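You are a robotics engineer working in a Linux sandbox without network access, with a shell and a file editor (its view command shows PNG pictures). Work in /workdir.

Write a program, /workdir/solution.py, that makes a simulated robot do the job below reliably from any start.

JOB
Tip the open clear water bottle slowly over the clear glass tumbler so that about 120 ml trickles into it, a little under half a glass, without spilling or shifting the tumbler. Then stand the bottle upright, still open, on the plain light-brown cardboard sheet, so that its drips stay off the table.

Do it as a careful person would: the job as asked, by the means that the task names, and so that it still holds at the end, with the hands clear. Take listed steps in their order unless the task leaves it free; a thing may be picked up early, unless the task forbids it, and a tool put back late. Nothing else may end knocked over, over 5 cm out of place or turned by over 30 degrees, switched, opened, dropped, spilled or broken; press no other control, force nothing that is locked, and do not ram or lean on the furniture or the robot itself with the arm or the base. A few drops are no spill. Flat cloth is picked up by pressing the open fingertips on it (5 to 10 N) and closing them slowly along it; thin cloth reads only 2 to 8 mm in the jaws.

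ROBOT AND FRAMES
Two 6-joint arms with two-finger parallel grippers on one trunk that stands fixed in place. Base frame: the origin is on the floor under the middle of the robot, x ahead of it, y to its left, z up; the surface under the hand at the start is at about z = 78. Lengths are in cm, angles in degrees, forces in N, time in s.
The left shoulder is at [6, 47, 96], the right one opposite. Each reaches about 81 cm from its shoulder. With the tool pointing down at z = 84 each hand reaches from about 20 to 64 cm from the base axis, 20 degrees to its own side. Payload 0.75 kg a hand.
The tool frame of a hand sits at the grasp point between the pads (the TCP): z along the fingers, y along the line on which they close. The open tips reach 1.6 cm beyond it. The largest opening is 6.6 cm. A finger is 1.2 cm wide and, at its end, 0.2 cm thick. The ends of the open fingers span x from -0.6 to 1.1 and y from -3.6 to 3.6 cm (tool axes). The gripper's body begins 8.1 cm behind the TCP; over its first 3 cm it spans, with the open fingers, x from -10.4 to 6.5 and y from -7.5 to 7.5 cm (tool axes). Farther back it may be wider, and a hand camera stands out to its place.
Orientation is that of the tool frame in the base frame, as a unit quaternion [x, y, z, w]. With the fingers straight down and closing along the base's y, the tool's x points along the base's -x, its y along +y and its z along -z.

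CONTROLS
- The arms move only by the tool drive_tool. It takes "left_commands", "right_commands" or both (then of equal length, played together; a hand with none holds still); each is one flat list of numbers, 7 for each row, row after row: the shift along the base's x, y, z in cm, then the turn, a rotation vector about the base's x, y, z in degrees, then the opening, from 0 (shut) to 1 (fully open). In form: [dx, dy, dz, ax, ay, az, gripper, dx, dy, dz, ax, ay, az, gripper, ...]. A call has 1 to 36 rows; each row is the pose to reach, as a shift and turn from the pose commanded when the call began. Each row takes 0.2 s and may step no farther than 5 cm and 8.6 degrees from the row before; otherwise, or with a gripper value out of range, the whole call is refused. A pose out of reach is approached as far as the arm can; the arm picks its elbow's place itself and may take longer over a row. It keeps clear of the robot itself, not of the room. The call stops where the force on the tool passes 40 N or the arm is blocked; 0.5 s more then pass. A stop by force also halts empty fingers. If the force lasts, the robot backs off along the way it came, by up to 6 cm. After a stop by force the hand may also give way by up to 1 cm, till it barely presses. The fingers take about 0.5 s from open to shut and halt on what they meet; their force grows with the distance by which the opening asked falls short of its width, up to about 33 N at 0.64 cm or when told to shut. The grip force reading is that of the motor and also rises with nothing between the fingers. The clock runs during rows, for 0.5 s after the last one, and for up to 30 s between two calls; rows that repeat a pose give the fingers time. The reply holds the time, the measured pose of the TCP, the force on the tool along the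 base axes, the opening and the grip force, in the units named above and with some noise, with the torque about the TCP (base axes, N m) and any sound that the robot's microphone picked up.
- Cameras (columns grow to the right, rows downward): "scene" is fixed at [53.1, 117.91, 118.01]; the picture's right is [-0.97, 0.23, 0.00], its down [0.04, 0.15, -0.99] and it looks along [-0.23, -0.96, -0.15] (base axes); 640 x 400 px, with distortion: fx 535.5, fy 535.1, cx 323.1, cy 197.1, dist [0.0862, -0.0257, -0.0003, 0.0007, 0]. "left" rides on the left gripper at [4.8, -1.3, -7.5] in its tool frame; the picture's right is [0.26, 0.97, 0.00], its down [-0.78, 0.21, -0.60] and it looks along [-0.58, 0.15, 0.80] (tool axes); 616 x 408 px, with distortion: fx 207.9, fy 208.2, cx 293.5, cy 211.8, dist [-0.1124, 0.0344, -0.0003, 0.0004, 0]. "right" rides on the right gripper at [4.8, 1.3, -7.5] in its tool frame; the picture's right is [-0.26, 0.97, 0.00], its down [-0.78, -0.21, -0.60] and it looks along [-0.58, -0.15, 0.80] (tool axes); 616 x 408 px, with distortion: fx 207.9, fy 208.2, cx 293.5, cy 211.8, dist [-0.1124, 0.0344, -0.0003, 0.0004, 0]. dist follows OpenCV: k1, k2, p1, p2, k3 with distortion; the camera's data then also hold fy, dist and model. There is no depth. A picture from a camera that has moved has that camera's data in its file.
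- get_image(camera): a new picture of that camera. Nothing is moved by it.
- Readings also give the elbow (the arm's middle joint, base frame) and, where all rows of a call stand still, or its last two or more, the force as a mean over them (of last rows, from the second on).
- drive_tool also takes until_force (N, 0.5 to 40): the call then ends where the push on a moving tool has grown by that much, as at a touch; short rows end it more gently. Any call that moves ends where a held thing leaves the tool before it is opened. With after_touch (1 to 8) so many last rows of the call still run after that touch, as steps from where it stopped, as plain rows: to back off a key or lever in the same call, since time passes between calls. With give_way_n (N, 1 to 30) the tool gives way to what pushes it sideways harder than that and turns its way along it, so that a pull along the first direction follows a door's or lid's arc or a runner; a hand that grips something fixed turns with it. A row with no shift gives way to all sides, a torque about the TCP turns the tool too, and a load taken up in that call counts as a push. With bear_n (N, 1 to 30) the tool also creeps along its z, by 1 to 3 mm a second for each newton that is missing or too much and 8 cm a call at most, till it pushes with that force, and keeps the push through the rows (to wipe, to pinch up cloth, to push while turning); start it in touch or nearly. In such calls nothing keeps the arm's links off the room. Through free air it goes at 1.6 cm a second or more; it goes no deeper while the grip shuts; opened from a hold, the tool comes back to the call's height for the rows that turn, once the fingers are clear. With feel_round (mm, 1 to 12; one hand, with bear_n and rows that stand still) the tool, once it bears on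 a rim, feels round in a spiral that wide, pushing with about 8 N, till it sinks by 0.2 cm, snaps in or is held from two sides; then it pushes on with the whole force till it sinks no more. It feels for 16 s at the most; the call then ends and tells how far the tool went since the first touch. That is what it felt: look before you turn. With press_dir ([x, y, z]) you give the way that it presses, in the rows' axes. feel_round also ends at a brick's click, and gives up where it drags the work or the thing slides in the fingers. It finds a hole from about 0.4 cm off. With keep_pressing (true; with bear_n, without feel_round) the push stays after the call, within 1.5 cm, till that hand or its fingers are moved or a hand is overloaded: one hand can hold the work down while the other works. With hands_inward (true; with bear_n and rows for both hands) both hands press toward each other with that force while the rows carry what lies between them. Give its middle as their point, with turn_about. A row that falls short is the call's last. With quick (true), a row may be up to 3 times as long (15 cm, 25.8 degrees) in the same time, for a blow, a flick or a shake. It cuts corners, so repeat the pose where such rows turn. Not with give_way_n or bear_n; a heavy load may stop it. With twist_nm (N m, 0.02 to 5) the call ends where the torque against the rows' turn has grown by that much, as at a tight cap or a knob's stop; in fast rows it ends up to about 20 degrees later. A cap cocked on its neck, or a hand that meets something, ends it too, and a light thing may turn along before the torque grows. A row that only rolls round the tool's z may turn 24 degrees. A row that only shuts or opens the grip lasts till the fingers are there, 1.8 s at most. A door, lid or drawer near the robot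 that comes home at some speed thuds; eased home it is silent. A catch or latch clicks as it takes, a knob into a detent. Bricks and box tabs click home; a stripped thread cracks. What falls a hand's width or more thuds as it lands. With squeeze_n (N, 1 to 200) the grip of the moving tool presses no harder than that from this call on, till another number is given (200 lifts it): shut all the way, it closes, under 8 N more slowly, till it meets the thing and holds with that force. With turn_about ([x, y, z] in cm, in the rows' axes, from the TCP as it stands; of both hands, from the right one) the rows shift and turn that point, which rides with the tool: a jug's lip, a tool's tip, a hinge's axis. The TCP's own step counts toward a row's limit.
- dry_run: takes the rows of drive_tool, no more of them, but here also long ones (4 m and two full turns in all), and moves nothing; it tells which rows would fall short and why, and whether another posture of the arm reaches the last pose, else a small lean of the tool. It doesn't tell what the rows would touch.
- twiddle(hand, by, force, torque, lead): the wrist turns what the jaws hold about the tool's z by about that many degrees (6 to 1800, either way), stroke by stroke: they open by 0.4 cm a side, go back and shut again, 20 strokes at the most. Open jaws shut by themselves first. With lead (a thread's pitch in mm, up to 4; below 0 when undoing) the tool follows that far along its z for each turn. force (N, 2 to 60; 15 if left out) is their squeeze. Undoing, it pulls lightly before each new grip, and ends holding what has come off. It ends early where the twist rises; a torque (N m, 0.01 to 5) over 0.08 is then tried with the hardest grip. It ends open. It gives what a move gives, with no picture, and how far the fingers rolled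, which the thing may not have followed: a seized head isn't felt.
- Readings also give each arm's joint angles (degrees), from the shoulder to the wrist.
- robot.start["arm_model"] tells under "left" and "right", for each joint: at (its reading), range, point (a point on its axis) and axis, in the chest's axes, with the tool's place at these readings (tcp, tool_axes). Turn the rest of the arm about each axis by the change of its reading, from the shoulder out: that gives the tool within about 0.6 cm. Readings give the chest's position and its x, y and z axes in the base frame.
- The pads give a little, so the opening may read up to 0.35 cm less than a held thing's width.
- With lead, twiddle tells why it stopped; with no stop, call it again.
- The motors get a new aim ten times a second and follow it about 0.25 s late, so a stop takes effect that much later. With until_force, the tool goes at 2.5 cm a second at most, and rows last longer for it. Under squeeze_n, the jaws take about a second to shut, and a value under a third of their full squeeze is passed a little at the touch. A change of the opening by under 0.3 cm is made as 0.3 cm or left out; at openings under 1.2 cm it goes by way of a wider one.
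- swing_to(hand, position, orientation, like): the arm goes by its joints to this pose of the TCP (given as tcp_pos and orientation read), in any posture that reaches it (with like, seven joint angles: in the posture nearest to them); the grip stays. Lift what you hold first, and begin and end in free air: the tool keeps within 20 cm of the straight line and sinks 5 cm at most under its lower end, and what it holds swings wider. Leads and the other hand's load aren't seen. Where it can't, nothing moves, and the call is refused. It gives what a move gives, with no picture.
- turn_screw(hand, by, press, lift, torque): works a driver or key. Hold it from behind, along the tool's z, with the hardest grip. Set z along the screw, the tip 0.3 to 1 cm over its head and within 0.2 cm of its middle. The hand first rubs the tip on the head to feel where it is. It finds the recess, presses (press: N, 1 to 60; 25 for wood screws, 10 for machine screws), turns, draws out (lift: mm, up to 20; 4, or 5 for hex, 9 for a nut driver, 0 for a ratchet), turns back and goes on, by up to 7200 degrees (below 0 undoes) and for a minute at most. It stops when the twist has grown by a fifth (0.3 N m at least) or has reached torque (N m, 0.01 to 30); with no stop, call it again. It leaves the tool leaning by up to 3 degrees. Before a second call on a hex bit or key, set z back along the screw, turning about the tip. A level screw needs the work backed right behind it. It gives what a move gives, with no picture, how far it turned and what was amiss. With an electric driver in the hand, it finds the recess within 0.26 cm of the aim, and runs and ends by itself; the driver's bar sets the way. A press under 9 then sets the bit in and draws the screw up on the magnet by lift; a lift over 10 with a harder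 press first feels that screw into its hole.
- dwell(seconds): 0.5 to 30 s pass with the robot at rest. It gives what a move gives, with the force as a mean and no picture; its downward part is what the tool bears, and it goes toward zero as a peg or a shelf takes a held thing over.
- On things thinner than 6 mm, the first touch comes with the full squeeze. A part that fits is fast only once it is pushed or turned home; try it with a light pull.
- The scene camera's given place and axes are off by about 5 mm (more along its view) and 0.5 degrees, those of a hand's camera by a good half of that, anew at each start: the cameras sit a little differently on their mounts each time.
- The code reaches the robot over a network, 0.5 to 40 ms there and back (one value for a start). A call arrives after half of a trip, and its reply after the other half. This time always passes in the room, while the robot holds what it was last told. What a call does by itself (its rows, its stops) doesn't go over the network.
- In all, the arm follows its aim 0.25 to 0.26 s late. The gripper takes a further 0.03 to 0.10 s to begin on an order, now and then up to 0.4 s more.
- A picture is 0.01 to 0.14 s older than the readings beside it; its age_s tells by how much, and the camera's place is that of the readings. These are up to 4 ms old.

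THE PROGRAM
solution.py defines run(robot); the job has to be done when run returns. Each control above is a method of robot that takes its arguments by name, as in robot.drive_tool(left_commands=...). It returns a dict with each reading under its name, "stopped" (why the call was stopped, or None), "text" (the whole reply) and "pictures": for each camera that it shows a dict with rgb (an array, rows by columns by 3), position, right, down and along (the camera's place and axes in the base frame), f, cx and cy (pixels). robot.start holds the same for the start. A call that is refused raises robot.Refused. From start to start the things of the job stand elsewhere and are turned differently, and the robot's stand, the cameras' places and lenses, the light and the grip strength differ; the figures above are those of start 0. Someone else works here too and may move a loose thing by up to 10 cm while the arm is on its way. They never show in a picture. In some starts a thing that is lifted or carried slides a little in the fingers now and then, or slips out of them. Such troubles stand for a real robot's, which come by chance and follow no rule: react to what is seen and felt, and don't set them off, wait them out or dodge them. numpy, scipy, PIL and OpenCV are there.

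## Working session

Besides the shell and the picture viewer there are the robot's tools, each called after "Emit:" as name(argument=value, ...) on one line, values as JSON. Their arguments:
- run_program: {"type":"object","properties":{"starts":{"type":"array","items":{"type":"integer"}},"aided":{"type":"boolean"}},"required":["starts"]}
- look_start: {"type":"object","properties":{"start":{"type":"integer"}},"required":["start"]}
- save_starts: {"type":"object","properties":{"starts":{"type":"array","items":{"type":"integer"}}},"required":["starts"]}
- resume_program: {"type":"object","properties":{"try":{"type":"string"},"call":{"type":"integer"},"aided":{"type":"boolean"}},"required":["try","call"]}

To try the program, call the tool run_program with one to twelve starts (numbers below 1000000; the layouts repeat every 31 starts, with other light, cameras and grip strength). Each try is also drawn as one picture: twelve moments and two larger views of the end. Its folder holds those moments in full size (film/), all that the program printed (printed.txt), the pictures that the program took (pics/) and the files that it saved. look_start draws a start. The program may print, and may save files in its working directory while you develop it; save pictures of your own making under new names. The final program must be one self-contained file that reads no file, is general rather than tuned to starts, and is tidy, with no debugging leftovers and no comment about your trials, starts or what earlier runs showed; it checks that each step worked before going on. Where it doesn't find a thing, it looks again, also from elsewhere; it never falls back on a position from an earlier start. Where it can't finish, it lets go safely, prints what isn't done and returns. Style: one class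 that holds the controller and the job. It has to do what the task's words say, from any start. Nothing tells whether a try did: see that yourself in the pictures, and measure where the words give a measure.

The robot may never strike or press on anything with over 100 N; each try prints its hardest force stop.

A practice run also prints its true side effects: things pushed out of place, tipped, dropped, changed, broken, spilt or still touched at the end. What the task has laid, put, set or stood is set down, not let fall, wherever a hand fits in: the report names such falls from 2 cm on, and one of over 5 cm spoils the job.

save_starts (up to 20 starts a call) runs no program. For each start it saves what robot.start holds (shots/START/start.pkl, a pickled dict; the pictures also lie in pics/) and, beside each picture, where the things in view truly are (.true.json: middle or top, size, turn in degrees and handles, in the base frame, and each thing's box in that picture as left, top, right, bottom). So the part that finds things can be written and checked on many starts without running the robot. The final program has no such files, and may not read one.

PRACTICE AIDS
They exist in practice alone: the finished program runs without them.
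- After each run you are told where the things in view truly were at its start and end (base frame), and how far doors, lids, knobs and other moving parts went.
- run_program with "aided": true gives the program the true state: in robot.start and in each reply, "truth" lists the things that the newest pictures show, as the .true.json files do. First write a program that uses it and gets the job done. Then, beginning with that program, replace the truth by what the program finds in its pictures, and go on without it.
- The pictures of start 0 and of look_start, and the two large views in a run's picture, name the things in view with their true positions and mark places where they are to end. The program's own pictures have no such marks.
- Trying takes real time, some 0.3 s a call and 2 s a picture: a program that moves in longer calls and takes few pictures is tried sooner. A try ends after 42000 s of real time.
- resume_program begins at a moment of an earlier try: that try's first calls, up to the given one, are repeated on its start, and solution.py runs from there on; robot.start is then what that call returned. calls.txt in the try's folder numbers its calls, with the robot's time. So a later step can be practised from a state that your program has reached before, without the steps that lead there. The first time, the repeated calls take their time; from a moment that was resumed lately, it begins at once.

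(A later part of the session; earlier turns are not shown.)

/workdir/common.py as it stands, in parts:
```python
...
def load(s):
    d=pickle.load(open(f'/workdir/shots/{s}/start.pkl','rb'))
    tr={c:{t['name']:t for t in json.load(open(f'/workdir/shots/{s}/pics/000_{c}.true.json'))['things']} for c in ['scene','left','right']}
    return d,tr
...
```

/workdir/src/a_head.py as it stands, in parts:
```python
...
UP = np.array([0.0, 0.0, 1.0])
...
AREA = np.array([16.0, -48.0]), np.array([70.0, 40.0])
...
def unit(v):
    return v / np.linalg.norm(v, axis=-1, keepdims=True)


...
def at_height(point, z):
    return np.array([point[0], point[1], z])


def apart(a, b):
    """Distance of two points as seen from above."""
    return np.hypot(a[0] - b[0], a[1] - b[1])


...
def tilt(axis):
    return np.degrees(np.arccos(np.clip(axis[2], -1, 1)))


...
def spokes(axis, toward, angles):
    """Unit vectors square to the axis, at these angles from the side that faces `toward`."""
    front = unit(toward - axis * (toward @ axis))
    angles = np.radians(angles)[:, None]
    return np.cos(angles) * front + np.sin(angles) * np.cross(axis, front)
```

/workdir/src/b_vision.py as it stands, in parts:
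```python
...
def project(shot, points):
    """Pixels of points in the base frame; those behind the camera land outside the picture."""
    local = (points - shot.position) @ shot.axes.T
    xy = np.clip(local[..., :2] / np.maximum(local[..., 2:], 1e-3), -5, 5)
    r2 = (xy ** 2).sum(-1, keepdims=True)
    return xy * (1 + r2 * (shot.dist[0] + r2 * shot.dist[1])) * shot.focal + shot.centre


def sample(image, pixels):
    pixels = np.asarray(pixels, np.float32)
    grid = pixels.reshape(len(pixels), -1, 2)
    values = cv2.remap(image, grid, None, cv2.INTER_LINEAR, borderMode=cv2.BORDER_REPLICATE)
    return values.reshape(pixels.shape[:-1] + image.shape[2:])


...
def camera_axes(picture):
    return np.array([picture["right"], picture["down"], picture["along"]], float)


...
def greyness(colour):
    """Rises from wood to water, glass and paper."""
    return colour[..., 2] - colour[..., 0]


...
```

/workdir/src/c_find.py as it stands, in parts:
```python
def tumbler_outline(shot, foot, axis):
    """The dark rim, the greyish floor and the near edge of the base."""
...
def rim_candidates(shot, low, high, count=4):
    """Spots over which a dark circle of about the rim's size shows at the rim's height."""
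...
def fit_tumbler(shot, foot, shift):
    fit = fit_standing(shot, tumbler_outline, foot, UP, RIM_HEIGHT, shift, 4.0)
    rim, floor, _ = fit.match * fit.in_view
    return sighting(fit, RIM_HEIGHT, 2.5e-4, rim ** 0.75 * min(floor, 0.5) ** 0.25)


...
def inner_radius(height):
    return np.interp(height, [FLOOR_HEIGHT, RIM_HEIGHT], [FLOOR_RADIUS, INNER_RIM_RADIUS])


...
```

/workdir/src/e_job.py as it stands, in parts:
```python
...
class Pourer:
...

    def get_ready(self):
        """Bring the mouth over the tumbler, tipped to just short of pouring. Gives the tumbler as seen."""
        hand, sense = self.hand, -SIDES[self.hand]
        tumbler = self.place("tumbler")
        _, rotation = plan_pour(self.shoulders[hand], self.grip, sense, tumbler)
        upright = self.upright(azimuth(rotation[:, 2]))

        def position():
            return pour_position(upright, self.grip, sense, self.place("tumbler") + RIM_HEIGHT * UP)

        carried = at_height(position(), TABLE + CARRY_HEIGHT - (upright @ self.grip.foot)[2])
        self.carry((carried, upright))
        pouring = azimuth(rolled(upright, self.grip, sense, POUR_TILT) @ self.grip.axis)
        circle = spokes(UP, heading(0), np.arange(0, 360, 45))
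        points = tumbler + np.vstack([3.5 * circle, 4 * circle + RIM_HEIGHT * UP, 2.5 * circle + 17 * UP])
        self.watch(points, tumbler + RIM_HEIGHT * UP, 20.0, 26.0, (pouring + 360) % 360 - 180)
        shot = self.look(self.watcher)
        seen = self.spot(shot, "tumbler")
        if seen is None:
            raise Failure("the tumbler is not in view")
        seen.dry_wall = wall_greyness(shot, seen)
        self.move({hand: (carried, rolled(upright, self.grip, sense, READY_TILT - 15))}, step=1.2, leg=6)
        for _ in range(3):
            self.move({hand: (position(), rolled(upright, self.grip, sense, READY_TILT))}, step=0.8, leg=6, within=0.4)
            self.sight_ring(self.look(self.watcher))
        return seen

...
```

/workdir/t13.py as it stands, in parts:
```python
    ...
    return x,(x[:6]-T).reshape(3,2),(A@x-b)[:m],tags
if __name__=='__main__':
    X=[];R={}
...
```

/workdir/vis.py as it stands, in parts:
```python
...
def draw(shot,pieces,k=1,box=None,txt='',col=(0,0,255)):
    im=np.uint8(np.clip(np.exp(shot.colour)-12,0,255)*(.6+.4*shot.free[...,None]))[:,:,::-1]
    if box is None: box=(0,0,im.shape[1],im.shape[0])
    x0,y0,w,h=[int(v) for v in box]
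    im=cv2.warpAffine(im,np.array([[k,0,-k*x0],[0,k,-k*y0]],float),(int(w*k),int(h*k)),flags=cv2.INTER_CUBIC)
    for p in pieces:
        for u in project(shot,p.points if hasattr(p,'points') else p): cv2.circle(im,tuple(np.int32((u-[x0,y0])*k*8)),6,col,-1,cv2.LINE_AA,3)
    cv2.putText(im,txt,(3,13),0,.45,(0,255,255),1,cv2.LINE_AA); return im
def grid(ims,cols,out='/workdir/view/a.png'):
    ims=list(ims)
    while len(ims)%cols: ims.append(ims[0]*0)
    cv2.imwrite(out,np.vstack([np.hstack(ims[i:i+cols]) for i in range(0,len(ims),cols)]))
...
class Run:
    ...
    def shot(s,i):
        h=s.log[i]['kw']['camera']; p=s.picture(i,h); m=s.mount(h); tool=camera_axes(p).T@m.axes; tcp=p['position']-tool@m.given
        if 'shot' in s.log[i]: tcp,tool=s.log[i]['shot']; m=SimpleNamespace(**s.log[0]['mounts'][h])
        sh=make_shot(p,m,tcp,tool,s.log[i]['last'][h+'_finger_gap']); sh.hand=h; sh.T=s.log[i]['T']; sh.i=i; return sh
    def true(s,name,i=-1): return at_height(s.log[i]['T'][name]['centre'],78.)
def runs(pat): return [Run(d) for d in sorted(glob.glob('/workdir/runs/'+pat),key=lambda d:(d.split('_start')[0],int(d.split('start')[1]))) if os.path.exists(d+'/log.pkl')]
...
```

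View /workdir/view/a.png

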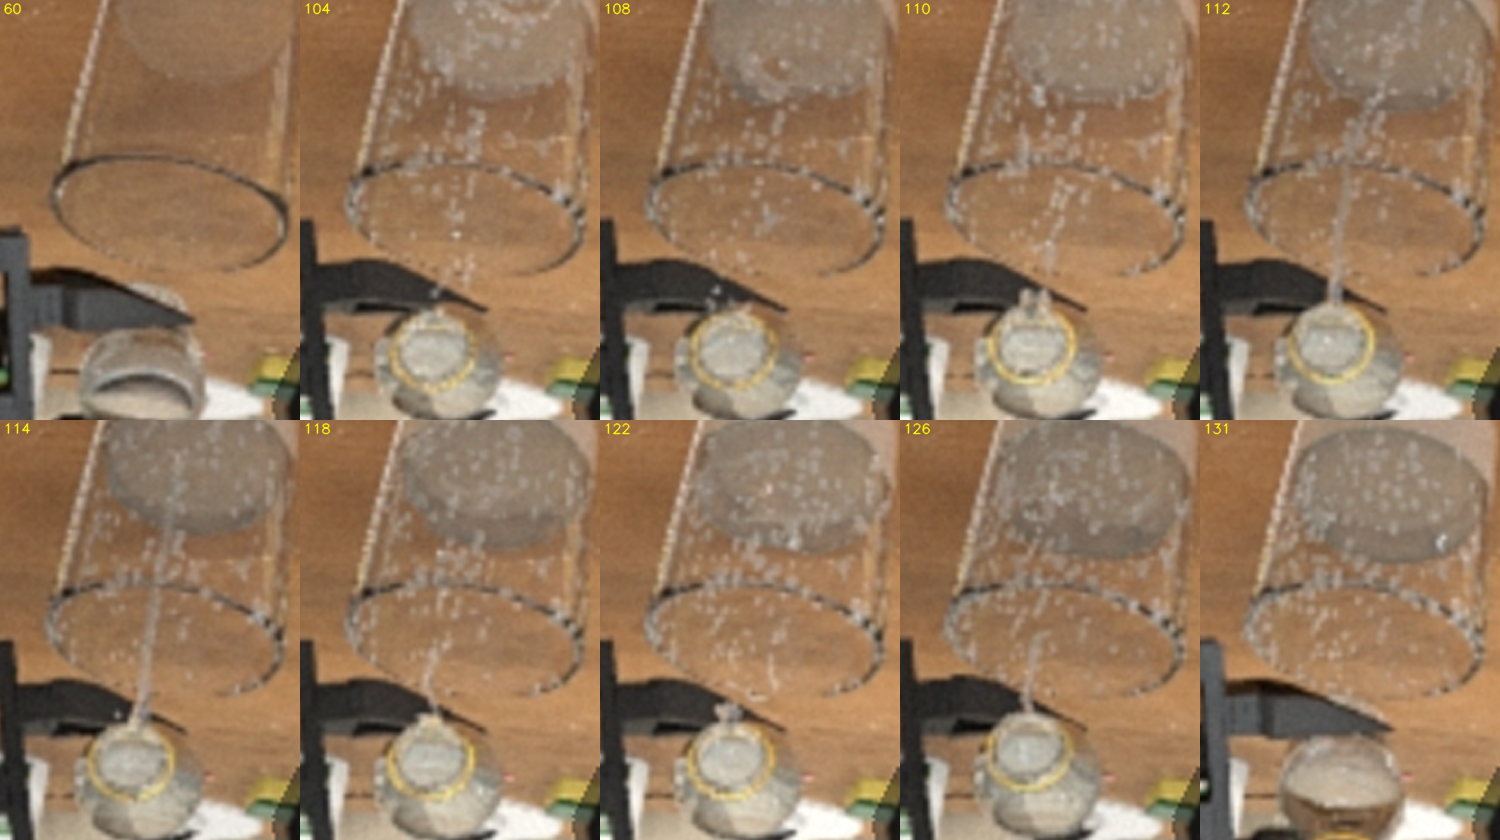

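```bash
cd /workdir && cat > t15.py <<'E'
from vis import *
r=Run('007_start14')
ids=[i for i,c in r.pics if r.log[i].get('where') and 'measure_water' in r.log[i]['where']]
sh0=r.shot(ids[0]); t=r.true('tumbler'); c=project(sh0,t+4*UP)
x0,y0=int(c[0]-50),int(c[1]-50)
def crop(a): return a[y0:y0+110,x0:x0+100]
sel=[ids[k] for k in (-19,-17,-16,-14,-10,-6,-1)]
rows=[[],[],[]]
for i in sel:
    sh=r.shot(i); print(i,sh.position-sh0.position)
    rows[0].append(draw(sh,[],k=2.2,box=(x0,y0,100,110),txt=str(i)))
    for row,f,g in ((rows[1],greyness,300),(rows[2],lambda c:-c[...,0],300)):
        d=crop(f(sh.colour)-f(sh0.colour)); row.append(cv2.resize(cv2.cvtColor(np.uint8(np.clip(100+g*d,0,255)),cv2.COLOR_GRAY2BGR),(220,242),interpolation=cv2.INTER_CUBIC))
grid(sum(rows,[]),len(sel))
E
python3 t15.py
```

```text
94 [-0.01  0.07 -0.13]
98 [-0.01  0.07 -0.14]
100 [-0.01  0.07 -0.15]
104 [-0.    0.07 -0.16]
112 [-0.01  0.08 -0.17]
120 [-0.01  0.08 -0.18]
131 [ 0.    0.07 -0.18]
```

View /workdir/view/a.png

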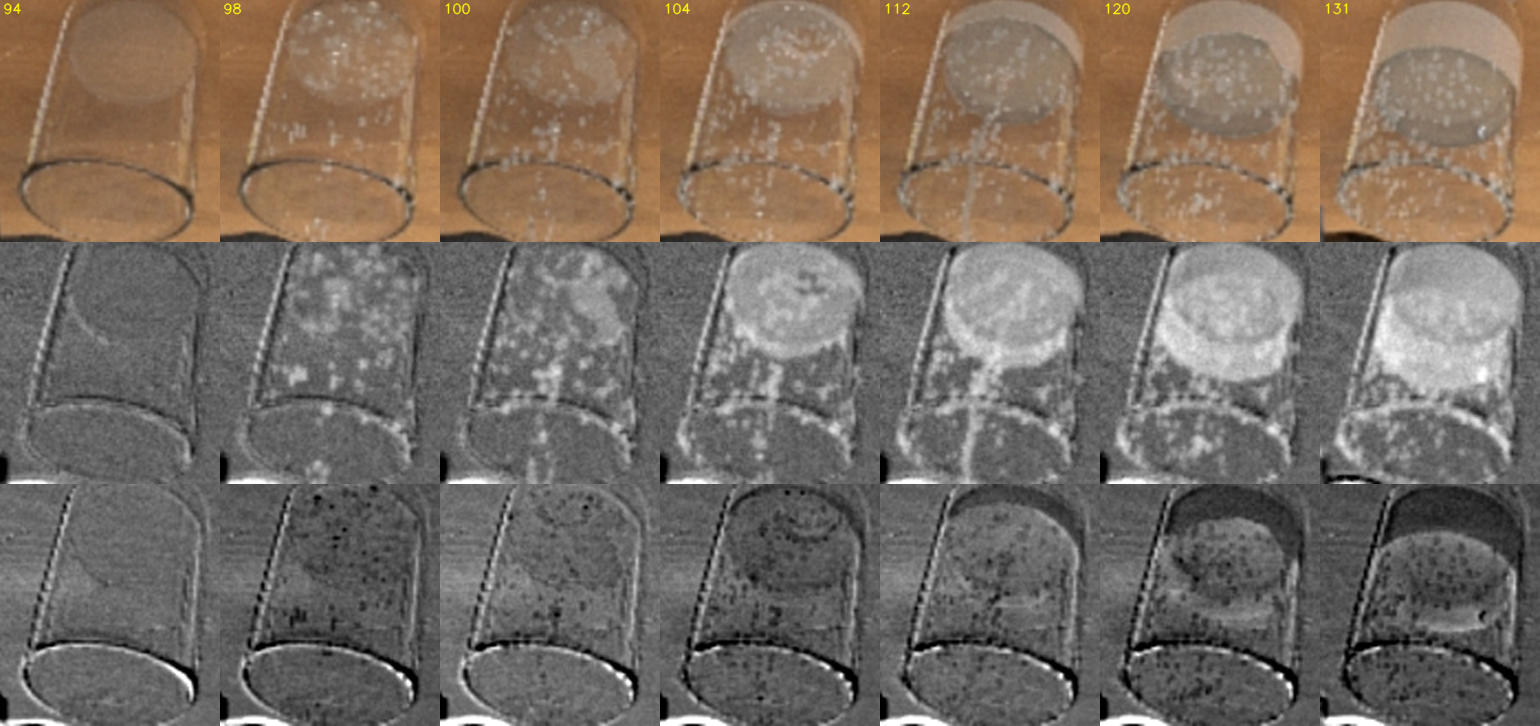

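```bash
cd /workdir && ls shots/0 shots/0/pics && python3 -c "
from vis import *
ims=[]
for s in range(40):
    st=pickle.load(open(f'shots/{s}/start.pkl','rb')); p=st['pictures']['scene']
    T=json.load(open(glob.glob(f'shots/{s}/pics/*scene.true.json')[0])); T=T['things'] if isinstance(T,dict) else T
    b=[t for t in T if t['name']=='water bottle']
    if not b: continue
    b=b[0]
    if s==0: print(b)
    sh=SimpleNamespace(position=np.array(p['position']),axes=camera_axes(p),focal=np.array([p['f'],p['fy']]),centre=np.array([p['cx'],p['cy']]),dist=p['dist'])
    foot=at_height(b['centre'],78.); side=unit(np.cross(UP,sh.position-foot))
    hh,ww=np.meshgrid(np.arange(23,-1,-0.07),np.arange(-5,5,0.07),indexing='ij')
    im=cv2.remap(np.ascontiguousarray(p['rgb'][:,:,::-1]),np.float32(project(sh,foot+hh[...,None]*UP+ww[...,None]*side)),None,cv2.INTER_CUBIC)
    cv2.putText(im,str(s),(3,13),0,.45,(0,0,255),1); ims.append(im)
grid(ims[:33],11)
"
```

```text
shots/0:
pics
start.pkl

shots/0/pics:
000_left.json
000_left.png
000_left.true.json
000_right.json
000_right.png
000_right.true.json
000_scene.json
000_scene.png
000_scene.true.json
{'name': 'water bottle', 'centre': [46.4, 10.1, 88.6], 'size': [6.4, 6.4, 21.3], 'yaw': -161.0, 'tilt': 0, 'foot_top_z': [78.0, 99.3], 'box': [218, 202, 251, 310]}
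```

View /workdir/view/a.png

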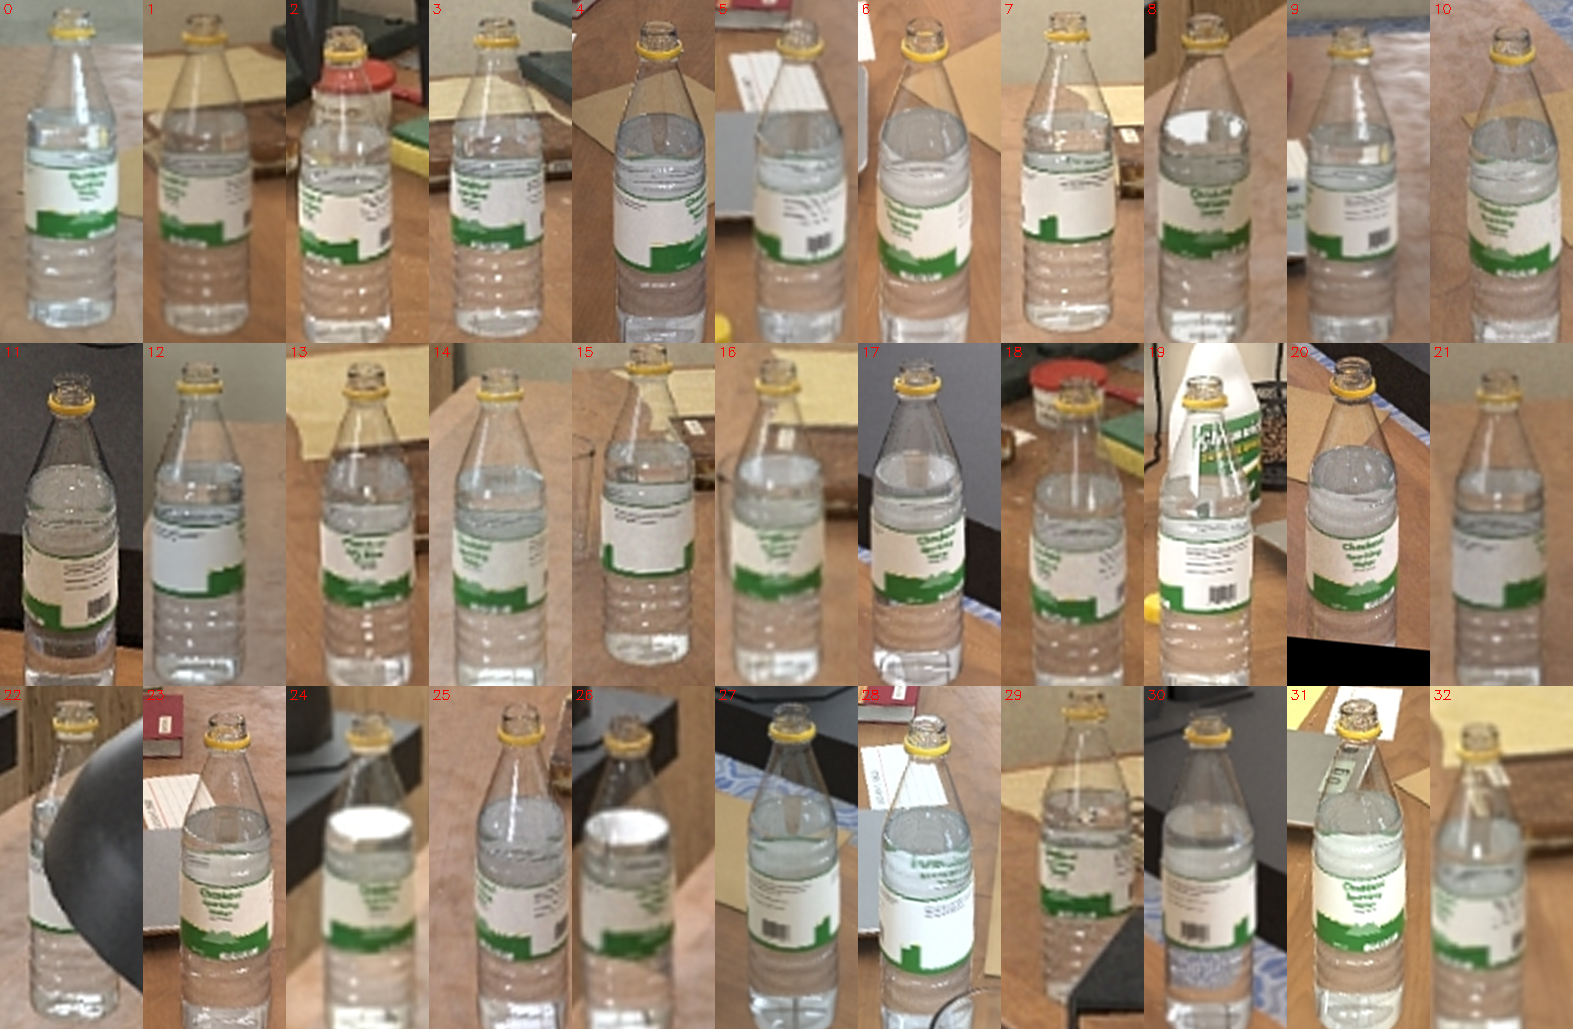

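```bash
cd /workdir
cat > t16.py <<'E'
from vis import *
HEIGHTS = np.arange(0.0, 7.5, 0.05)
def wall_colours(shot, tumbler):
    front = spokes(tumbler.axis, shot.position - tumbler.foot, np.linspace(-55, 55, 41))
    walls = np.stack([front, -front])[:, None] * inner_radius(HEIGHTS)[:, None, None]
    return sample(shot.colour, project(shot, tumbler.foot + HEIGHTS[:, None, None] * tumbler.axis + walls))
def level2(walls,dry):
    steps=-ndimage.gaussian_filter1d(np.median(walls-dry,axis=2),3,axis=1,order=1,mode='nearest')*7.5
    near=np.linalg.norm(steps[0],axis=-1); far=greyness(steps[1])
    return near,far
if __name__=='__main__':
    import matplotlib; matplotlib.use('Agg'); import matplotlib.pyplot as plt
    r=Run('007_start14')
    ids=[i for i,c in r.pics if r.log[i].get('where') and 'measure_water' in r.log[i]['where']]
    i0=[i for i,c in r.pics if 'get_ready' in r.log[i]['where']][0]
    sh0=r.shot(i0); t=r.true('tumbler'); fit=fit_tumbler(sh0,t,1.5); print(fit.foot,fit.axis,fit.match)
    dry=wall_colours(sh0,fit); N=[];F=[]
    for i in ids:
        sh=r.shot(i); w=wall_colours(sh,fit); n,f=level2(w,dry); N.append(n);F.append(f)
        d=greyness(w-dry)[0,(HEIGHTS>1.5)&(HEIGHTS<5)]
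        s=np.sqrt(n*np.maximum(f,0)); 
        print(i,'near %.2f %.2f far %.2f %.2f both %.2f %.2f'%(HEIGHTS[n.argmax()],n.max(),HEIGHTS[f.argmax()],f.max(),HEIGHTS[s.argmax()],s.max()),'wet %.3f %.3f %.3f'%(d.mean(),np.quantile(d,.95)-np.median(d),np.median(d)))
    fig,ax=plt.subplots(1,2,figsize=(13,6))
    for a,m in zip(ax,(N,F)): a.imshow(np.array(m).T,origin='lower',aspect='auto',extent=(0,len(ids),0,7.5),vmin=0,vmax=.25)
    plt.tight_layout(); plt.savefig('view/a.png',dpi=80)
E
python3 t16.py
```

```text
Traceback (most recent call last):
  File "/workdir/t16.py", line 12, in <module>
    import matplotlib; matplotlib.use('Agg'); import matplotlib.pyplot as plt
    ^^^^^^^^^^^^^^^^^
ModuleNotFoundError: No module named 'matplotlib'
```

View /workdir/view/a.png

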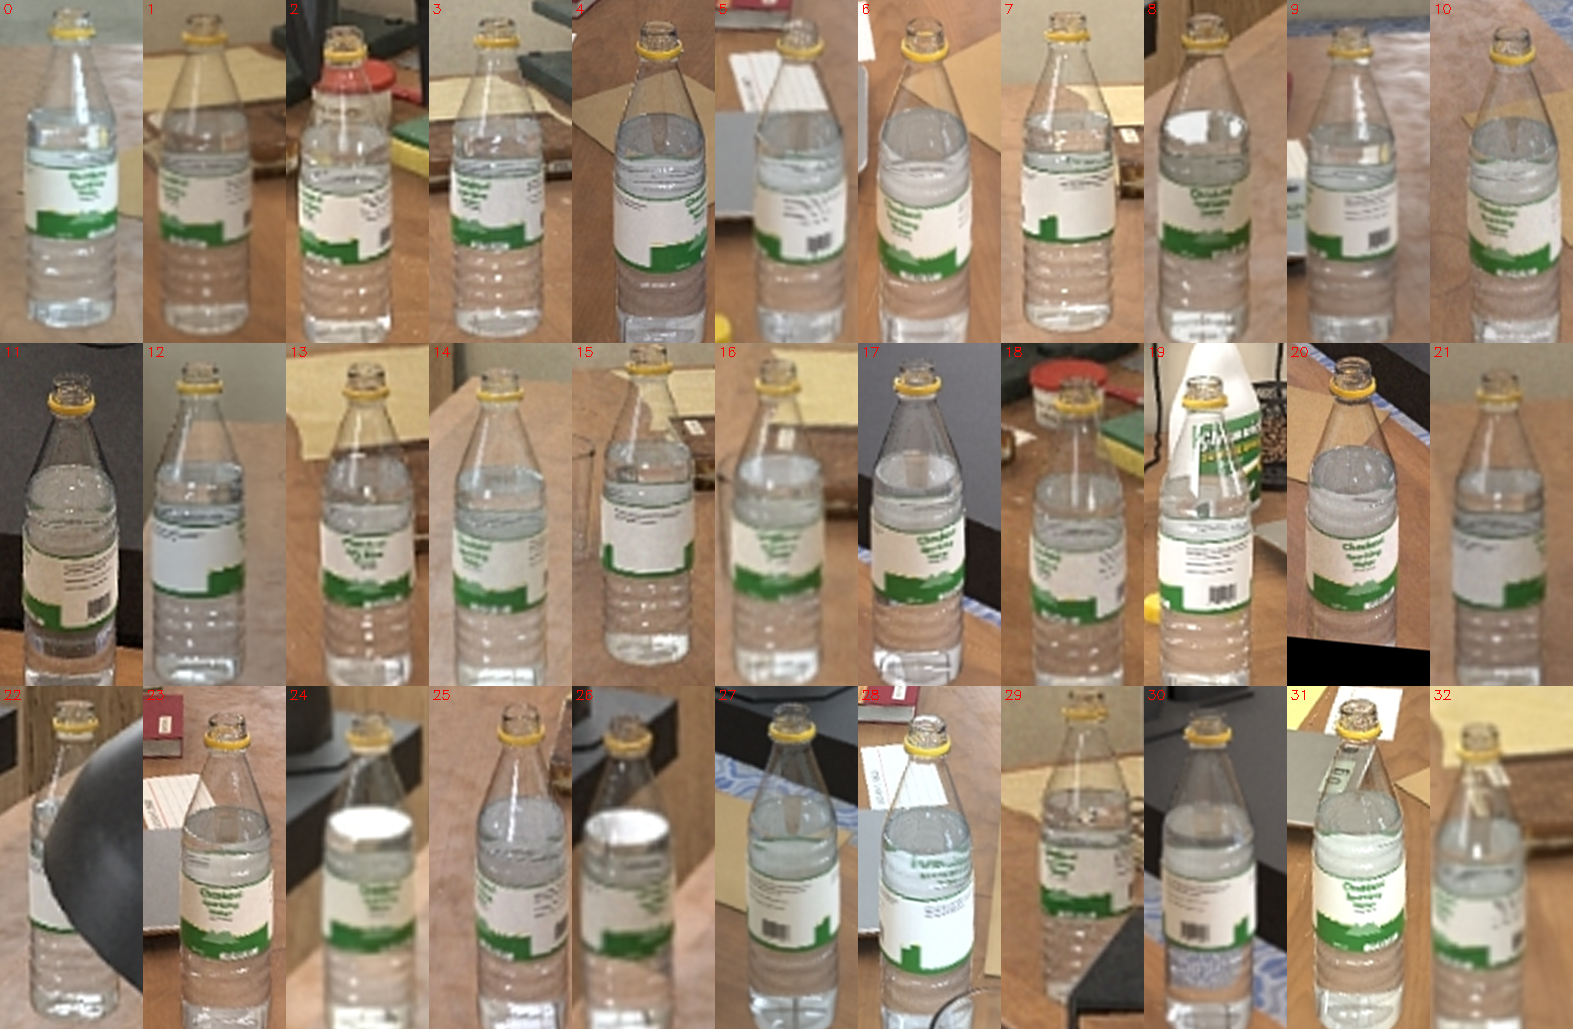

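```bash
cd /workdir && sed -i '/import matplotlib/d; /fig,ax=plt/,$d' t16.py && cat >> t16.py <<'E'
    grid([cv2.resize(cv2.applyColorMap(np.uint8(np.clip(np.array(m).T[::-1]*1000,0,255)),cv2.COLORMAP_VIRIDIS),(500,400),interpolation=0) for m in (N,F)],2)
E
python3 t16.py
```

```text
[32.58 12.26 77.55] [0.01 0.01 1.  ] [0.44 0.47 0.54]
60 near 1.45 0.15 far 2.00 0.06 both 2.05 0.08 wet -0.011 0.056 0.002
62 near 1.45 0.15 far 4.40 0.06 both 2.05 0.07 wet -0.012 0.057 0.001
64 near 1.45 0.17 far 1.90 0.05 both 2.00 0.07 wet -0.013 0.053 0.002
66 near 1.40 0.16 far 2.05 0.05 both 2.10 0.08 wet -0.015 0.053 -0.002
68 near 1.45 0.16 far 1.85 0.05 both 2.00 0.07 wet -0.012 0.059 0.001
70 near 1.45 0.15 far 2.05 0.05 both 2.05 0.07 wet -0.012 0.056 -0.000
72 near 1.45 0.17 far 4.35 0.05 both 2.05 0.07 wet -0.012 0.054 0.001
74 near 1.45 0.16 far 2.00 0.05 both 2.05 0.07 wet -0.014 0.054 -0.001
76 near 1.40 0.16 far 1.95 0.06 both 2.00 0.08 wet -0.012 0.053 0.001
78 near 1.45 0.16 far 1.90 0.07 both 2.00 0.08 wet -0.012 0.057 0.001
80 near 1.45 0.15 far 1.95 0.06 both 2.00 0.08 wet -0.010 0.057 0.002
82 near 1.40 0.16 far 1.90 0.06 both 1.95 0.07 wet -0.012 0.053 -0.000
84 near 1.45 0.15 far 2.00 0.07 both 2.05 0.08 wet -0.012 0.054 0.002
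86 near 1.45 0.17 far 4.55 0.06 both 2.00 0.07 wet -0.012 0.056 0.001
88 near 1.45 0.17 far 4.50 0.06 both 2.05 0.07 wet -0.012 0.053 0.002
90 near 1.40 0.16 far 2.00 0.06 both 2.05 0.08 wet -0.013 0.054 -0.000
92 near 1.45 0.17 far 4.55 0.06 both 2.00 0.08 wet -0.012 0.056 -0.001
94 near 1.45 0.16 far 4.40 0.07 both 2.00 0.07 wet -0.012 0.053 0.001
96 near 1.40 0.16 far 2.05 0.08 both 2.05 0.10 wet -0.011 0.071 0.001
98 near 2.05 0.17 far 1.60 0.08 both 1.55 0.10 wet 0.044 0.138 0.047
100 near 1.40 0.16 far 1.95 0.11 both 2.00 0.12 wet 0.049 0.153 0.046
102 near 7.10 0.24 far 2.15 0.15 both 2.15 0.19 wet 0.103 0.109 0.140
104 near 1.90 0.36 far 2.35 0.13 both 2.00 0.15 wet 0.156 0.098 0.180
106 near 1.90 0.39 far 2.35 0.17 both 2.05 0.14 wet 0.154 0.092 0.179
108 near 1.90 0.39 far 2.25 0.10 both 2.05 0.14 wet 0.168 0.088 0.198
110 near 1.90 0.39 far 2.70 0.17 both 2.80 0.15 wet 0.176 0.085 0.209
112 near 1.90 0.40 far 3.00 0.16 both 2.95 0.19 wet 0.182 0.091 0.212
114 near 1.90 0.38 far 3.10 0.18 both 3.10 0.21 wet 0.192 0.095 0.224
116 near 1.90 0.39 far 3.65 0.15 both 3.45 0.14 wet 0.189 0.092 0.223
118 near 1.90 0.39 far 3.70 0.14 both 3.65 0.16 wet 0.188 0.099 0.215
120 near 1.90 0.37 far 3.75 0.20 both 3.75 0.17 wet 0.191 0.110 0.218
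122 near 1.90 0.39 far 3.80 0.19 both 3.80 0.19 wet 0.187 0.089 0.213
124 near 1.95 0.37 far 4.10 0.16 both 4.00 0.19 wet 0.184 0.080 0.213
126 near 1.95 0.36 far 4.25 0.12 both 4.15 0.16 wet 0.183 0.112 0.205
128 near 1.95 0.39 far 4.30 0.15 both 4.30 0.15 wet 0.185 0.110 0.207
131 near 1.95 0.42 far 4.40 0.16 both 4.35 0.19 wet 0.184 0.103 0.209
```

```bash
cd /workdir && cat > t17.py <<'E'
from t16 import *
r=Run('007_start14')
i0=[i for i,c in r.pics if 'get_ready' in r.log[i]['where']][0]
sh0=r.shot(i0); t=r.true('tumbler'); fit=fit_tumbler(sh0,t,1.5); c=project(sh0,t+4*UP); print(c, sh0.position)
ims=[];un=[]
for i in (i0,60,131):
    sh=r.shot(i); print(sh.position, sh.axes[2])
    ims.append(draw(sh,tumbler_outline(sh,fit.foot,fit.axis),k=4,box=(c[0]-60,c[1]-70,120,140),txt=str(i)))
    w=wall_colours(sh,fit); un.append(cv2.resize(np.uint8(np.clip(np.exp(np.hstack([w[0],w[1]]))-12,0,255))[::-1,:,::-1],(480,560)))
grid(ims+un,3)
E
python3 t17.py
```

```text
[312.61  95.21] [13.57 15.89 96.98]
[13.57 15.89 96.98] [ 0.97 -0.21 -0.1 ]
[13.49 15.8  97.05] [ 0.97 -0.21 -0.09]
[13.5  15.87 96.86] [ 0.97 -0.21 -0.1 ]
```

View /workdir/view/a.png

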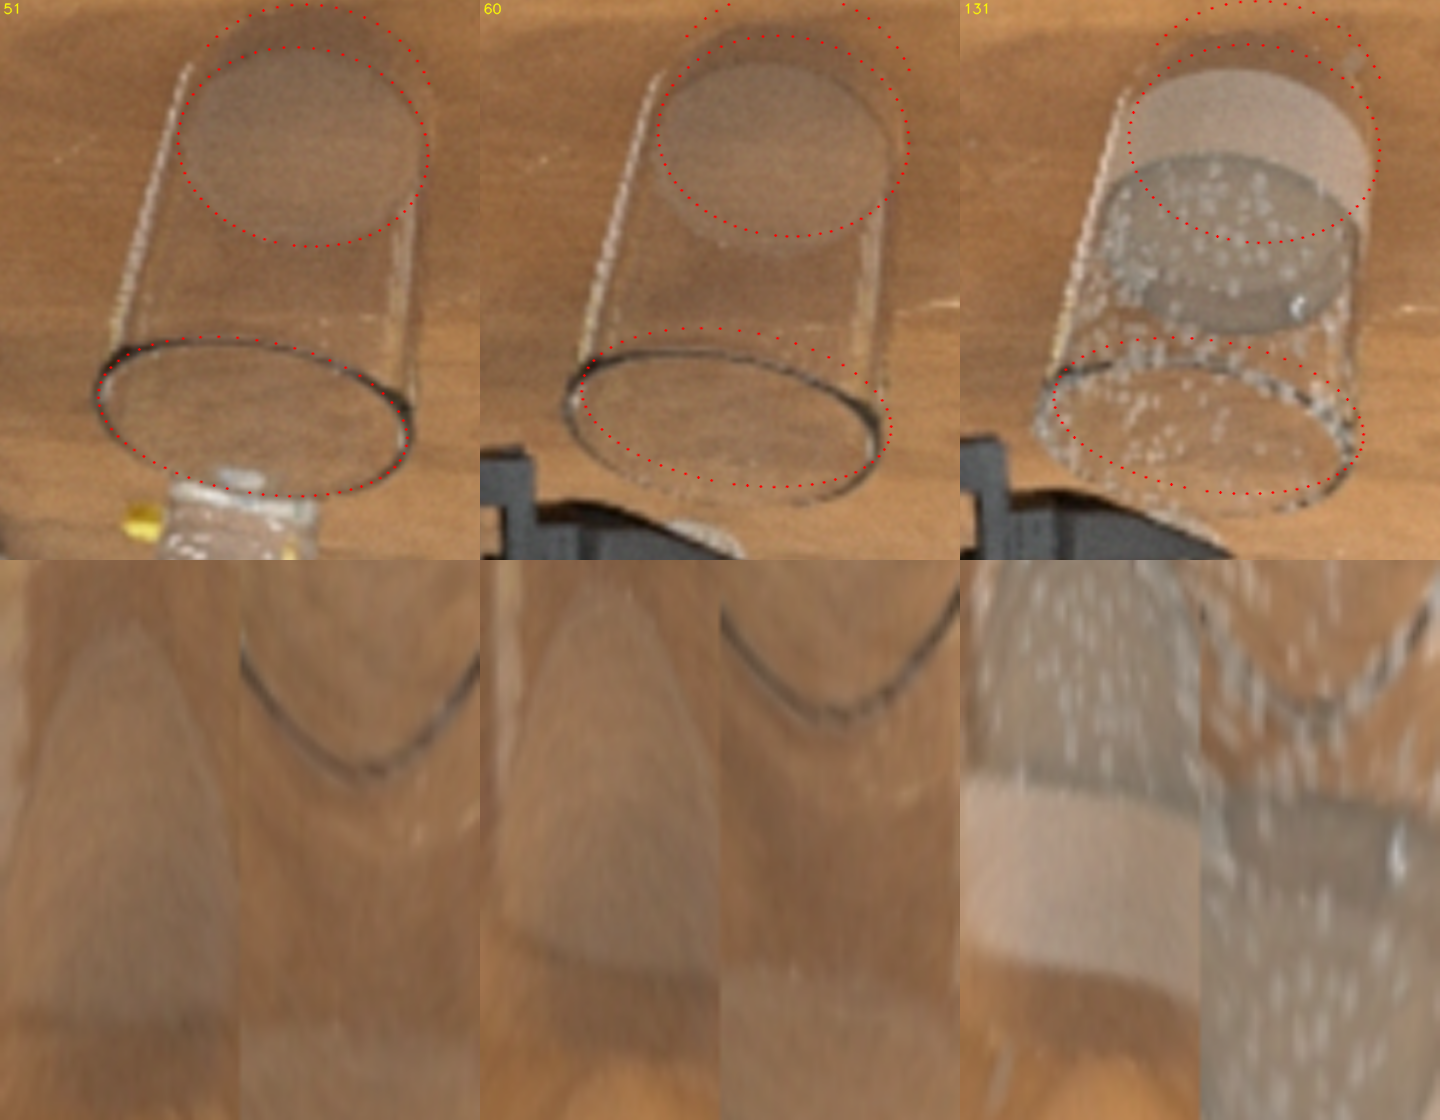

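```bash
cd /workdir
cat > t18.py <<'E'
from vis import *
rows=[]
for r in runs('006*')+runs('007*'):
    for i,h in r.pics:
        w=r.log[i].get('where',[])
        if 'close_in' in w or 'measure_grip' in w or 'measure_water' in w: continue
        sh=r.shot(i); t=r.true('tumbler')
        for sp in rim_candidates(sh,*AREA):
            f=fit_tumbler(sh,sp,1.5)
            if tilt(f.axis)<14: rows.append((r.name,i,apart(f.point,t),*(f.match*f.in_view)))
pickle.dump(rows,open('t18.pkl','wb'))
E
time python3 t18.py; python3 -c "
import pickle,numpy as np
np.set_printoptions(precision=2,suppress=True,linewidth=200)
R=pickle.load(open('t18.pkl','rb')); A=np.array([r[2:] for r in R]); ok=A[:,0]<3.5; bad=A[:,0]>6
rim,fl,ba=A[:,1:].T
print(ok.sum(),bad.sum())
for n,q in dict(cur=rim**.75*np.minimum(fl,.5)**.25,geo=np.cbrt(rim*fl*ba),g2=np.sqrt(rim*(fl*2+ba)/3),g3=rim**.6*np.minimum((fl*2+ba)/3,.6)**.4).items():
    print(n,'true low',np.sort(q[ok])[:14],'false high',np.sort(q[bad])[-8:])
"
```

```text
83 405
cur true low [0.27 0.29 0.29 0.29 0.33 0.33 0.33 0.34 0.37 0.4  0.4  0.4  0.41 0.41] false high [0.32 0.32 0.32 0.32 0.33 0.34 0.35 0.35]
geo true low [0.   0.   0.   0.   0.24 0.25 0.27 0.31 0.31 0.36 0.37 0.37 0.4  0.41] false high [0.45 0.45 0.45 0.46 0.48 0.48 0.5  0.54]
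g2 true low [0.15 0.21 0.28 0.28 0.29 0.3  0.36 0.36 0.37 0.37 0.38 0.39 0.4  0.4 ] false high [0.36 0.37 0.39 0.4  0.4  0.41 0.42 0.46]
g3 true low [0.18 0.23 0.29 0.31 0.32 0.33 0.33 0.34 0.34 0.37 0.38 0.39 0.39 0.41] false high [0.32 0.33 0.33 0.34 0.35 0.37 0.38 0.39]
real	0m33.326s
user	0m41.017s
sys	0m1.863s
```

```bash
cd /workdir && cat > t16.py <<'E'
from vis import *
import sys
HEIGHTS = np.arange(0.0, 7.5, 0.05)
def wall_colours(shot, tumbler):
    front = spokes(tumbler.axis, shot.position - tumbler.foot, np.linspace(-55, 55, 41))
    walls = np.stack([front, -front])[:, None] * inner_radius(HEIGHTS)[:, None, None]
    return sample(shot.colour, project(shot, tumbler.foot + HEIGHTS[:, None, None] * tumbler.axis + walls))
def level2(walls):
    steps=-ndimage.gaussian_filter1d(walls,3,axis=1,order=1,mode='nearest')*7.5
    steps=np.sort(steps,axis=2)[:,:,8:-8].mean(2)
    near=np.linalg.norm(steps[0],axis=-1); far=greyness(steps[1])
    return near,far
if __name__=='__main__':
    r=Run('007_start14')
    ids=[i for i,c in r.pics if r.log[i].get('where') and 'measure_water' in r.log[i]['where']]
    sh0=r.shot(ids[0]); t=r.true('tumbler'); fit=fit_tumbler(sh0,t,1.5); print(fit.foot,fit.axis,fit.match)
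    dry=wall_colours(sh0,fit); N=[];F=[];N2=[];F2=[]
    for i in ids[14:]:
        sh=r.shot(i); w=wall_colours(sh,fit); n,f=level2(w); N.append(n);F.append(f); n2,f2=level2(w-dry); N2.append(n2);F2.append(f2)
        d=greyness(w-dry)[0,(HEIGHTS>1.5)&(HEIGHTS<5)]
        s=np.sqrt(n*np.maximum(f,0)); s2=np.sqrt(n2*np.maximum(f2,0)); g=fit_tumbler(sh,fit.foot,.5)
        print(i,'plain %.2f %.2f diff %.2f %.2f'%(HEIGHTS[s.argmax()],s.max(),HEIGHTS[s2.argmax()],s2.max()),'wet %.3f'%d.mean(),g.foot-fit.foot,g.match)
    grid([cv2.resize(cv2.applyColorMap(np.uint8(np.clip(np.array(m).T[::-1]*1000,0,255)),cv2.COLORMAP_VIRIDIS),(330,450),interpolation=0) for m in (N,F,N2,F2)],4)
E
python3 t16.py
```

```text
[32.83 11.98 78.04] [-0.  0.  1.] [0.4  0.47 0.55]
88 plain 1.30 0.10 diff 2.90 0.01 wet -0.001 [-0.06  0.02  0.04] [0.43 0.46 0.56]
90 plain 1.35 0.09 diff 5.90 0.01 wet -0.003 [0.02 0.05 0.  ] [0.43 0.46 0.56]
92 plain 1.30 0.10 diff 7.10 0.02 wet -0.002 [-0.04  0.04  0.02] [0.43 0.46 0.56]
94 plain 1.25 0.09 diff 6.10 0.01 wet -0.003 [-0.06  0.02  0.03] [0.43 0.46 0.57]
96 plain 1.30 0.10 diff 7.10 0.02 wet -0.001 [0.03 0.06 0.  ] [0.4  0.48 0.54]
98 plain 1.20 0.11 diff 0.95 0.04 wet 0.063 [-0.09  0.07  0.02] [0.4  0.55 0.55]
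100 plain 1.30 0.15 diff 1.25 0.05 wet 0.080 [ 0.04  0.09 -0.01] [0.36 0.58 0.57]
102 plain 1.35 0.16 diff 5.90 0.07 wet 0.130 [0.06 0.09 0.  ] [0.35 0.61 0.56]
104 plain 1.20 0.14 diff 1.60 0.15 wet 0.178 [0.04 0.06 0.03] [0.23 0.59 0.58]
106 plain 1.60 0.15 diff 1.60 0.19 wet 0.176 [ 0.12  0.07 -0.03] [0.23 0.59 0.57]
108 plain 1.80 0.13 diff 1.85 0.14 wet 0.193 [ 0.11  0.14 -0.  ] [0.23 0.54 0.55]
110 plain 2.00 0.14 diff 2.00 0.15 wet 0.206 [ 0.13  0.16 -0.02] [0.21 0.5  0.56]
112 plain 2.20 0.18 diff 2.20 0.20 wet 0.212 [0.04 0.08 0.03] [0.21 0.48 0.58]
114 plain 2.35 0.21 diff 2.35 0.22 wet 0.229 [ 0.91 -0.19  0.38] [0.17 0.56 0.75]
116 plain 2.60 0.14 diff 2.60 0.15 wet 0.226 [-0.17 -0.08  0.06] [0.21 0.46 0.53]
118 plain 2.80 0.12 diff 2.80 0.13 wet 0.224 [-0.19 -0.07  0.1 ] [0.22 0.45 0.54]
120 plain 3.00 0.13 diff 3.00 0.14 wet 0.230 [-0.21 -0.06  0.1 ] [0.21 0.5  0.54]
122 plain 3.15 0.14 diff 3.10 0.15 wet 0.224 [-0.18 -0.11  0.09] [0.2  0.45 0.56]
124 plain 3.20 0.20 diff 3.20 0.21 wet 0.223 [-0.2  -0.11  0.15] [0.21 0.47 0.54]
126 plain 3.35 0.15 diff 3.35 0.16 wet 0.225 [ 0.07  0.22 -0.08] [0.19 0.48 0.54]
128 plain 3.55 0.15 diff 3.55 0.16 wet 0.225 [ 0.11  0.18 -0.08] [0.19 0.48 0.57]
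131 plain 3.60 0.17 diff 3.60 0.19 wet 0.227 [ 0.06  0.19 -0.04] [0.19 0.49 0.52]
```

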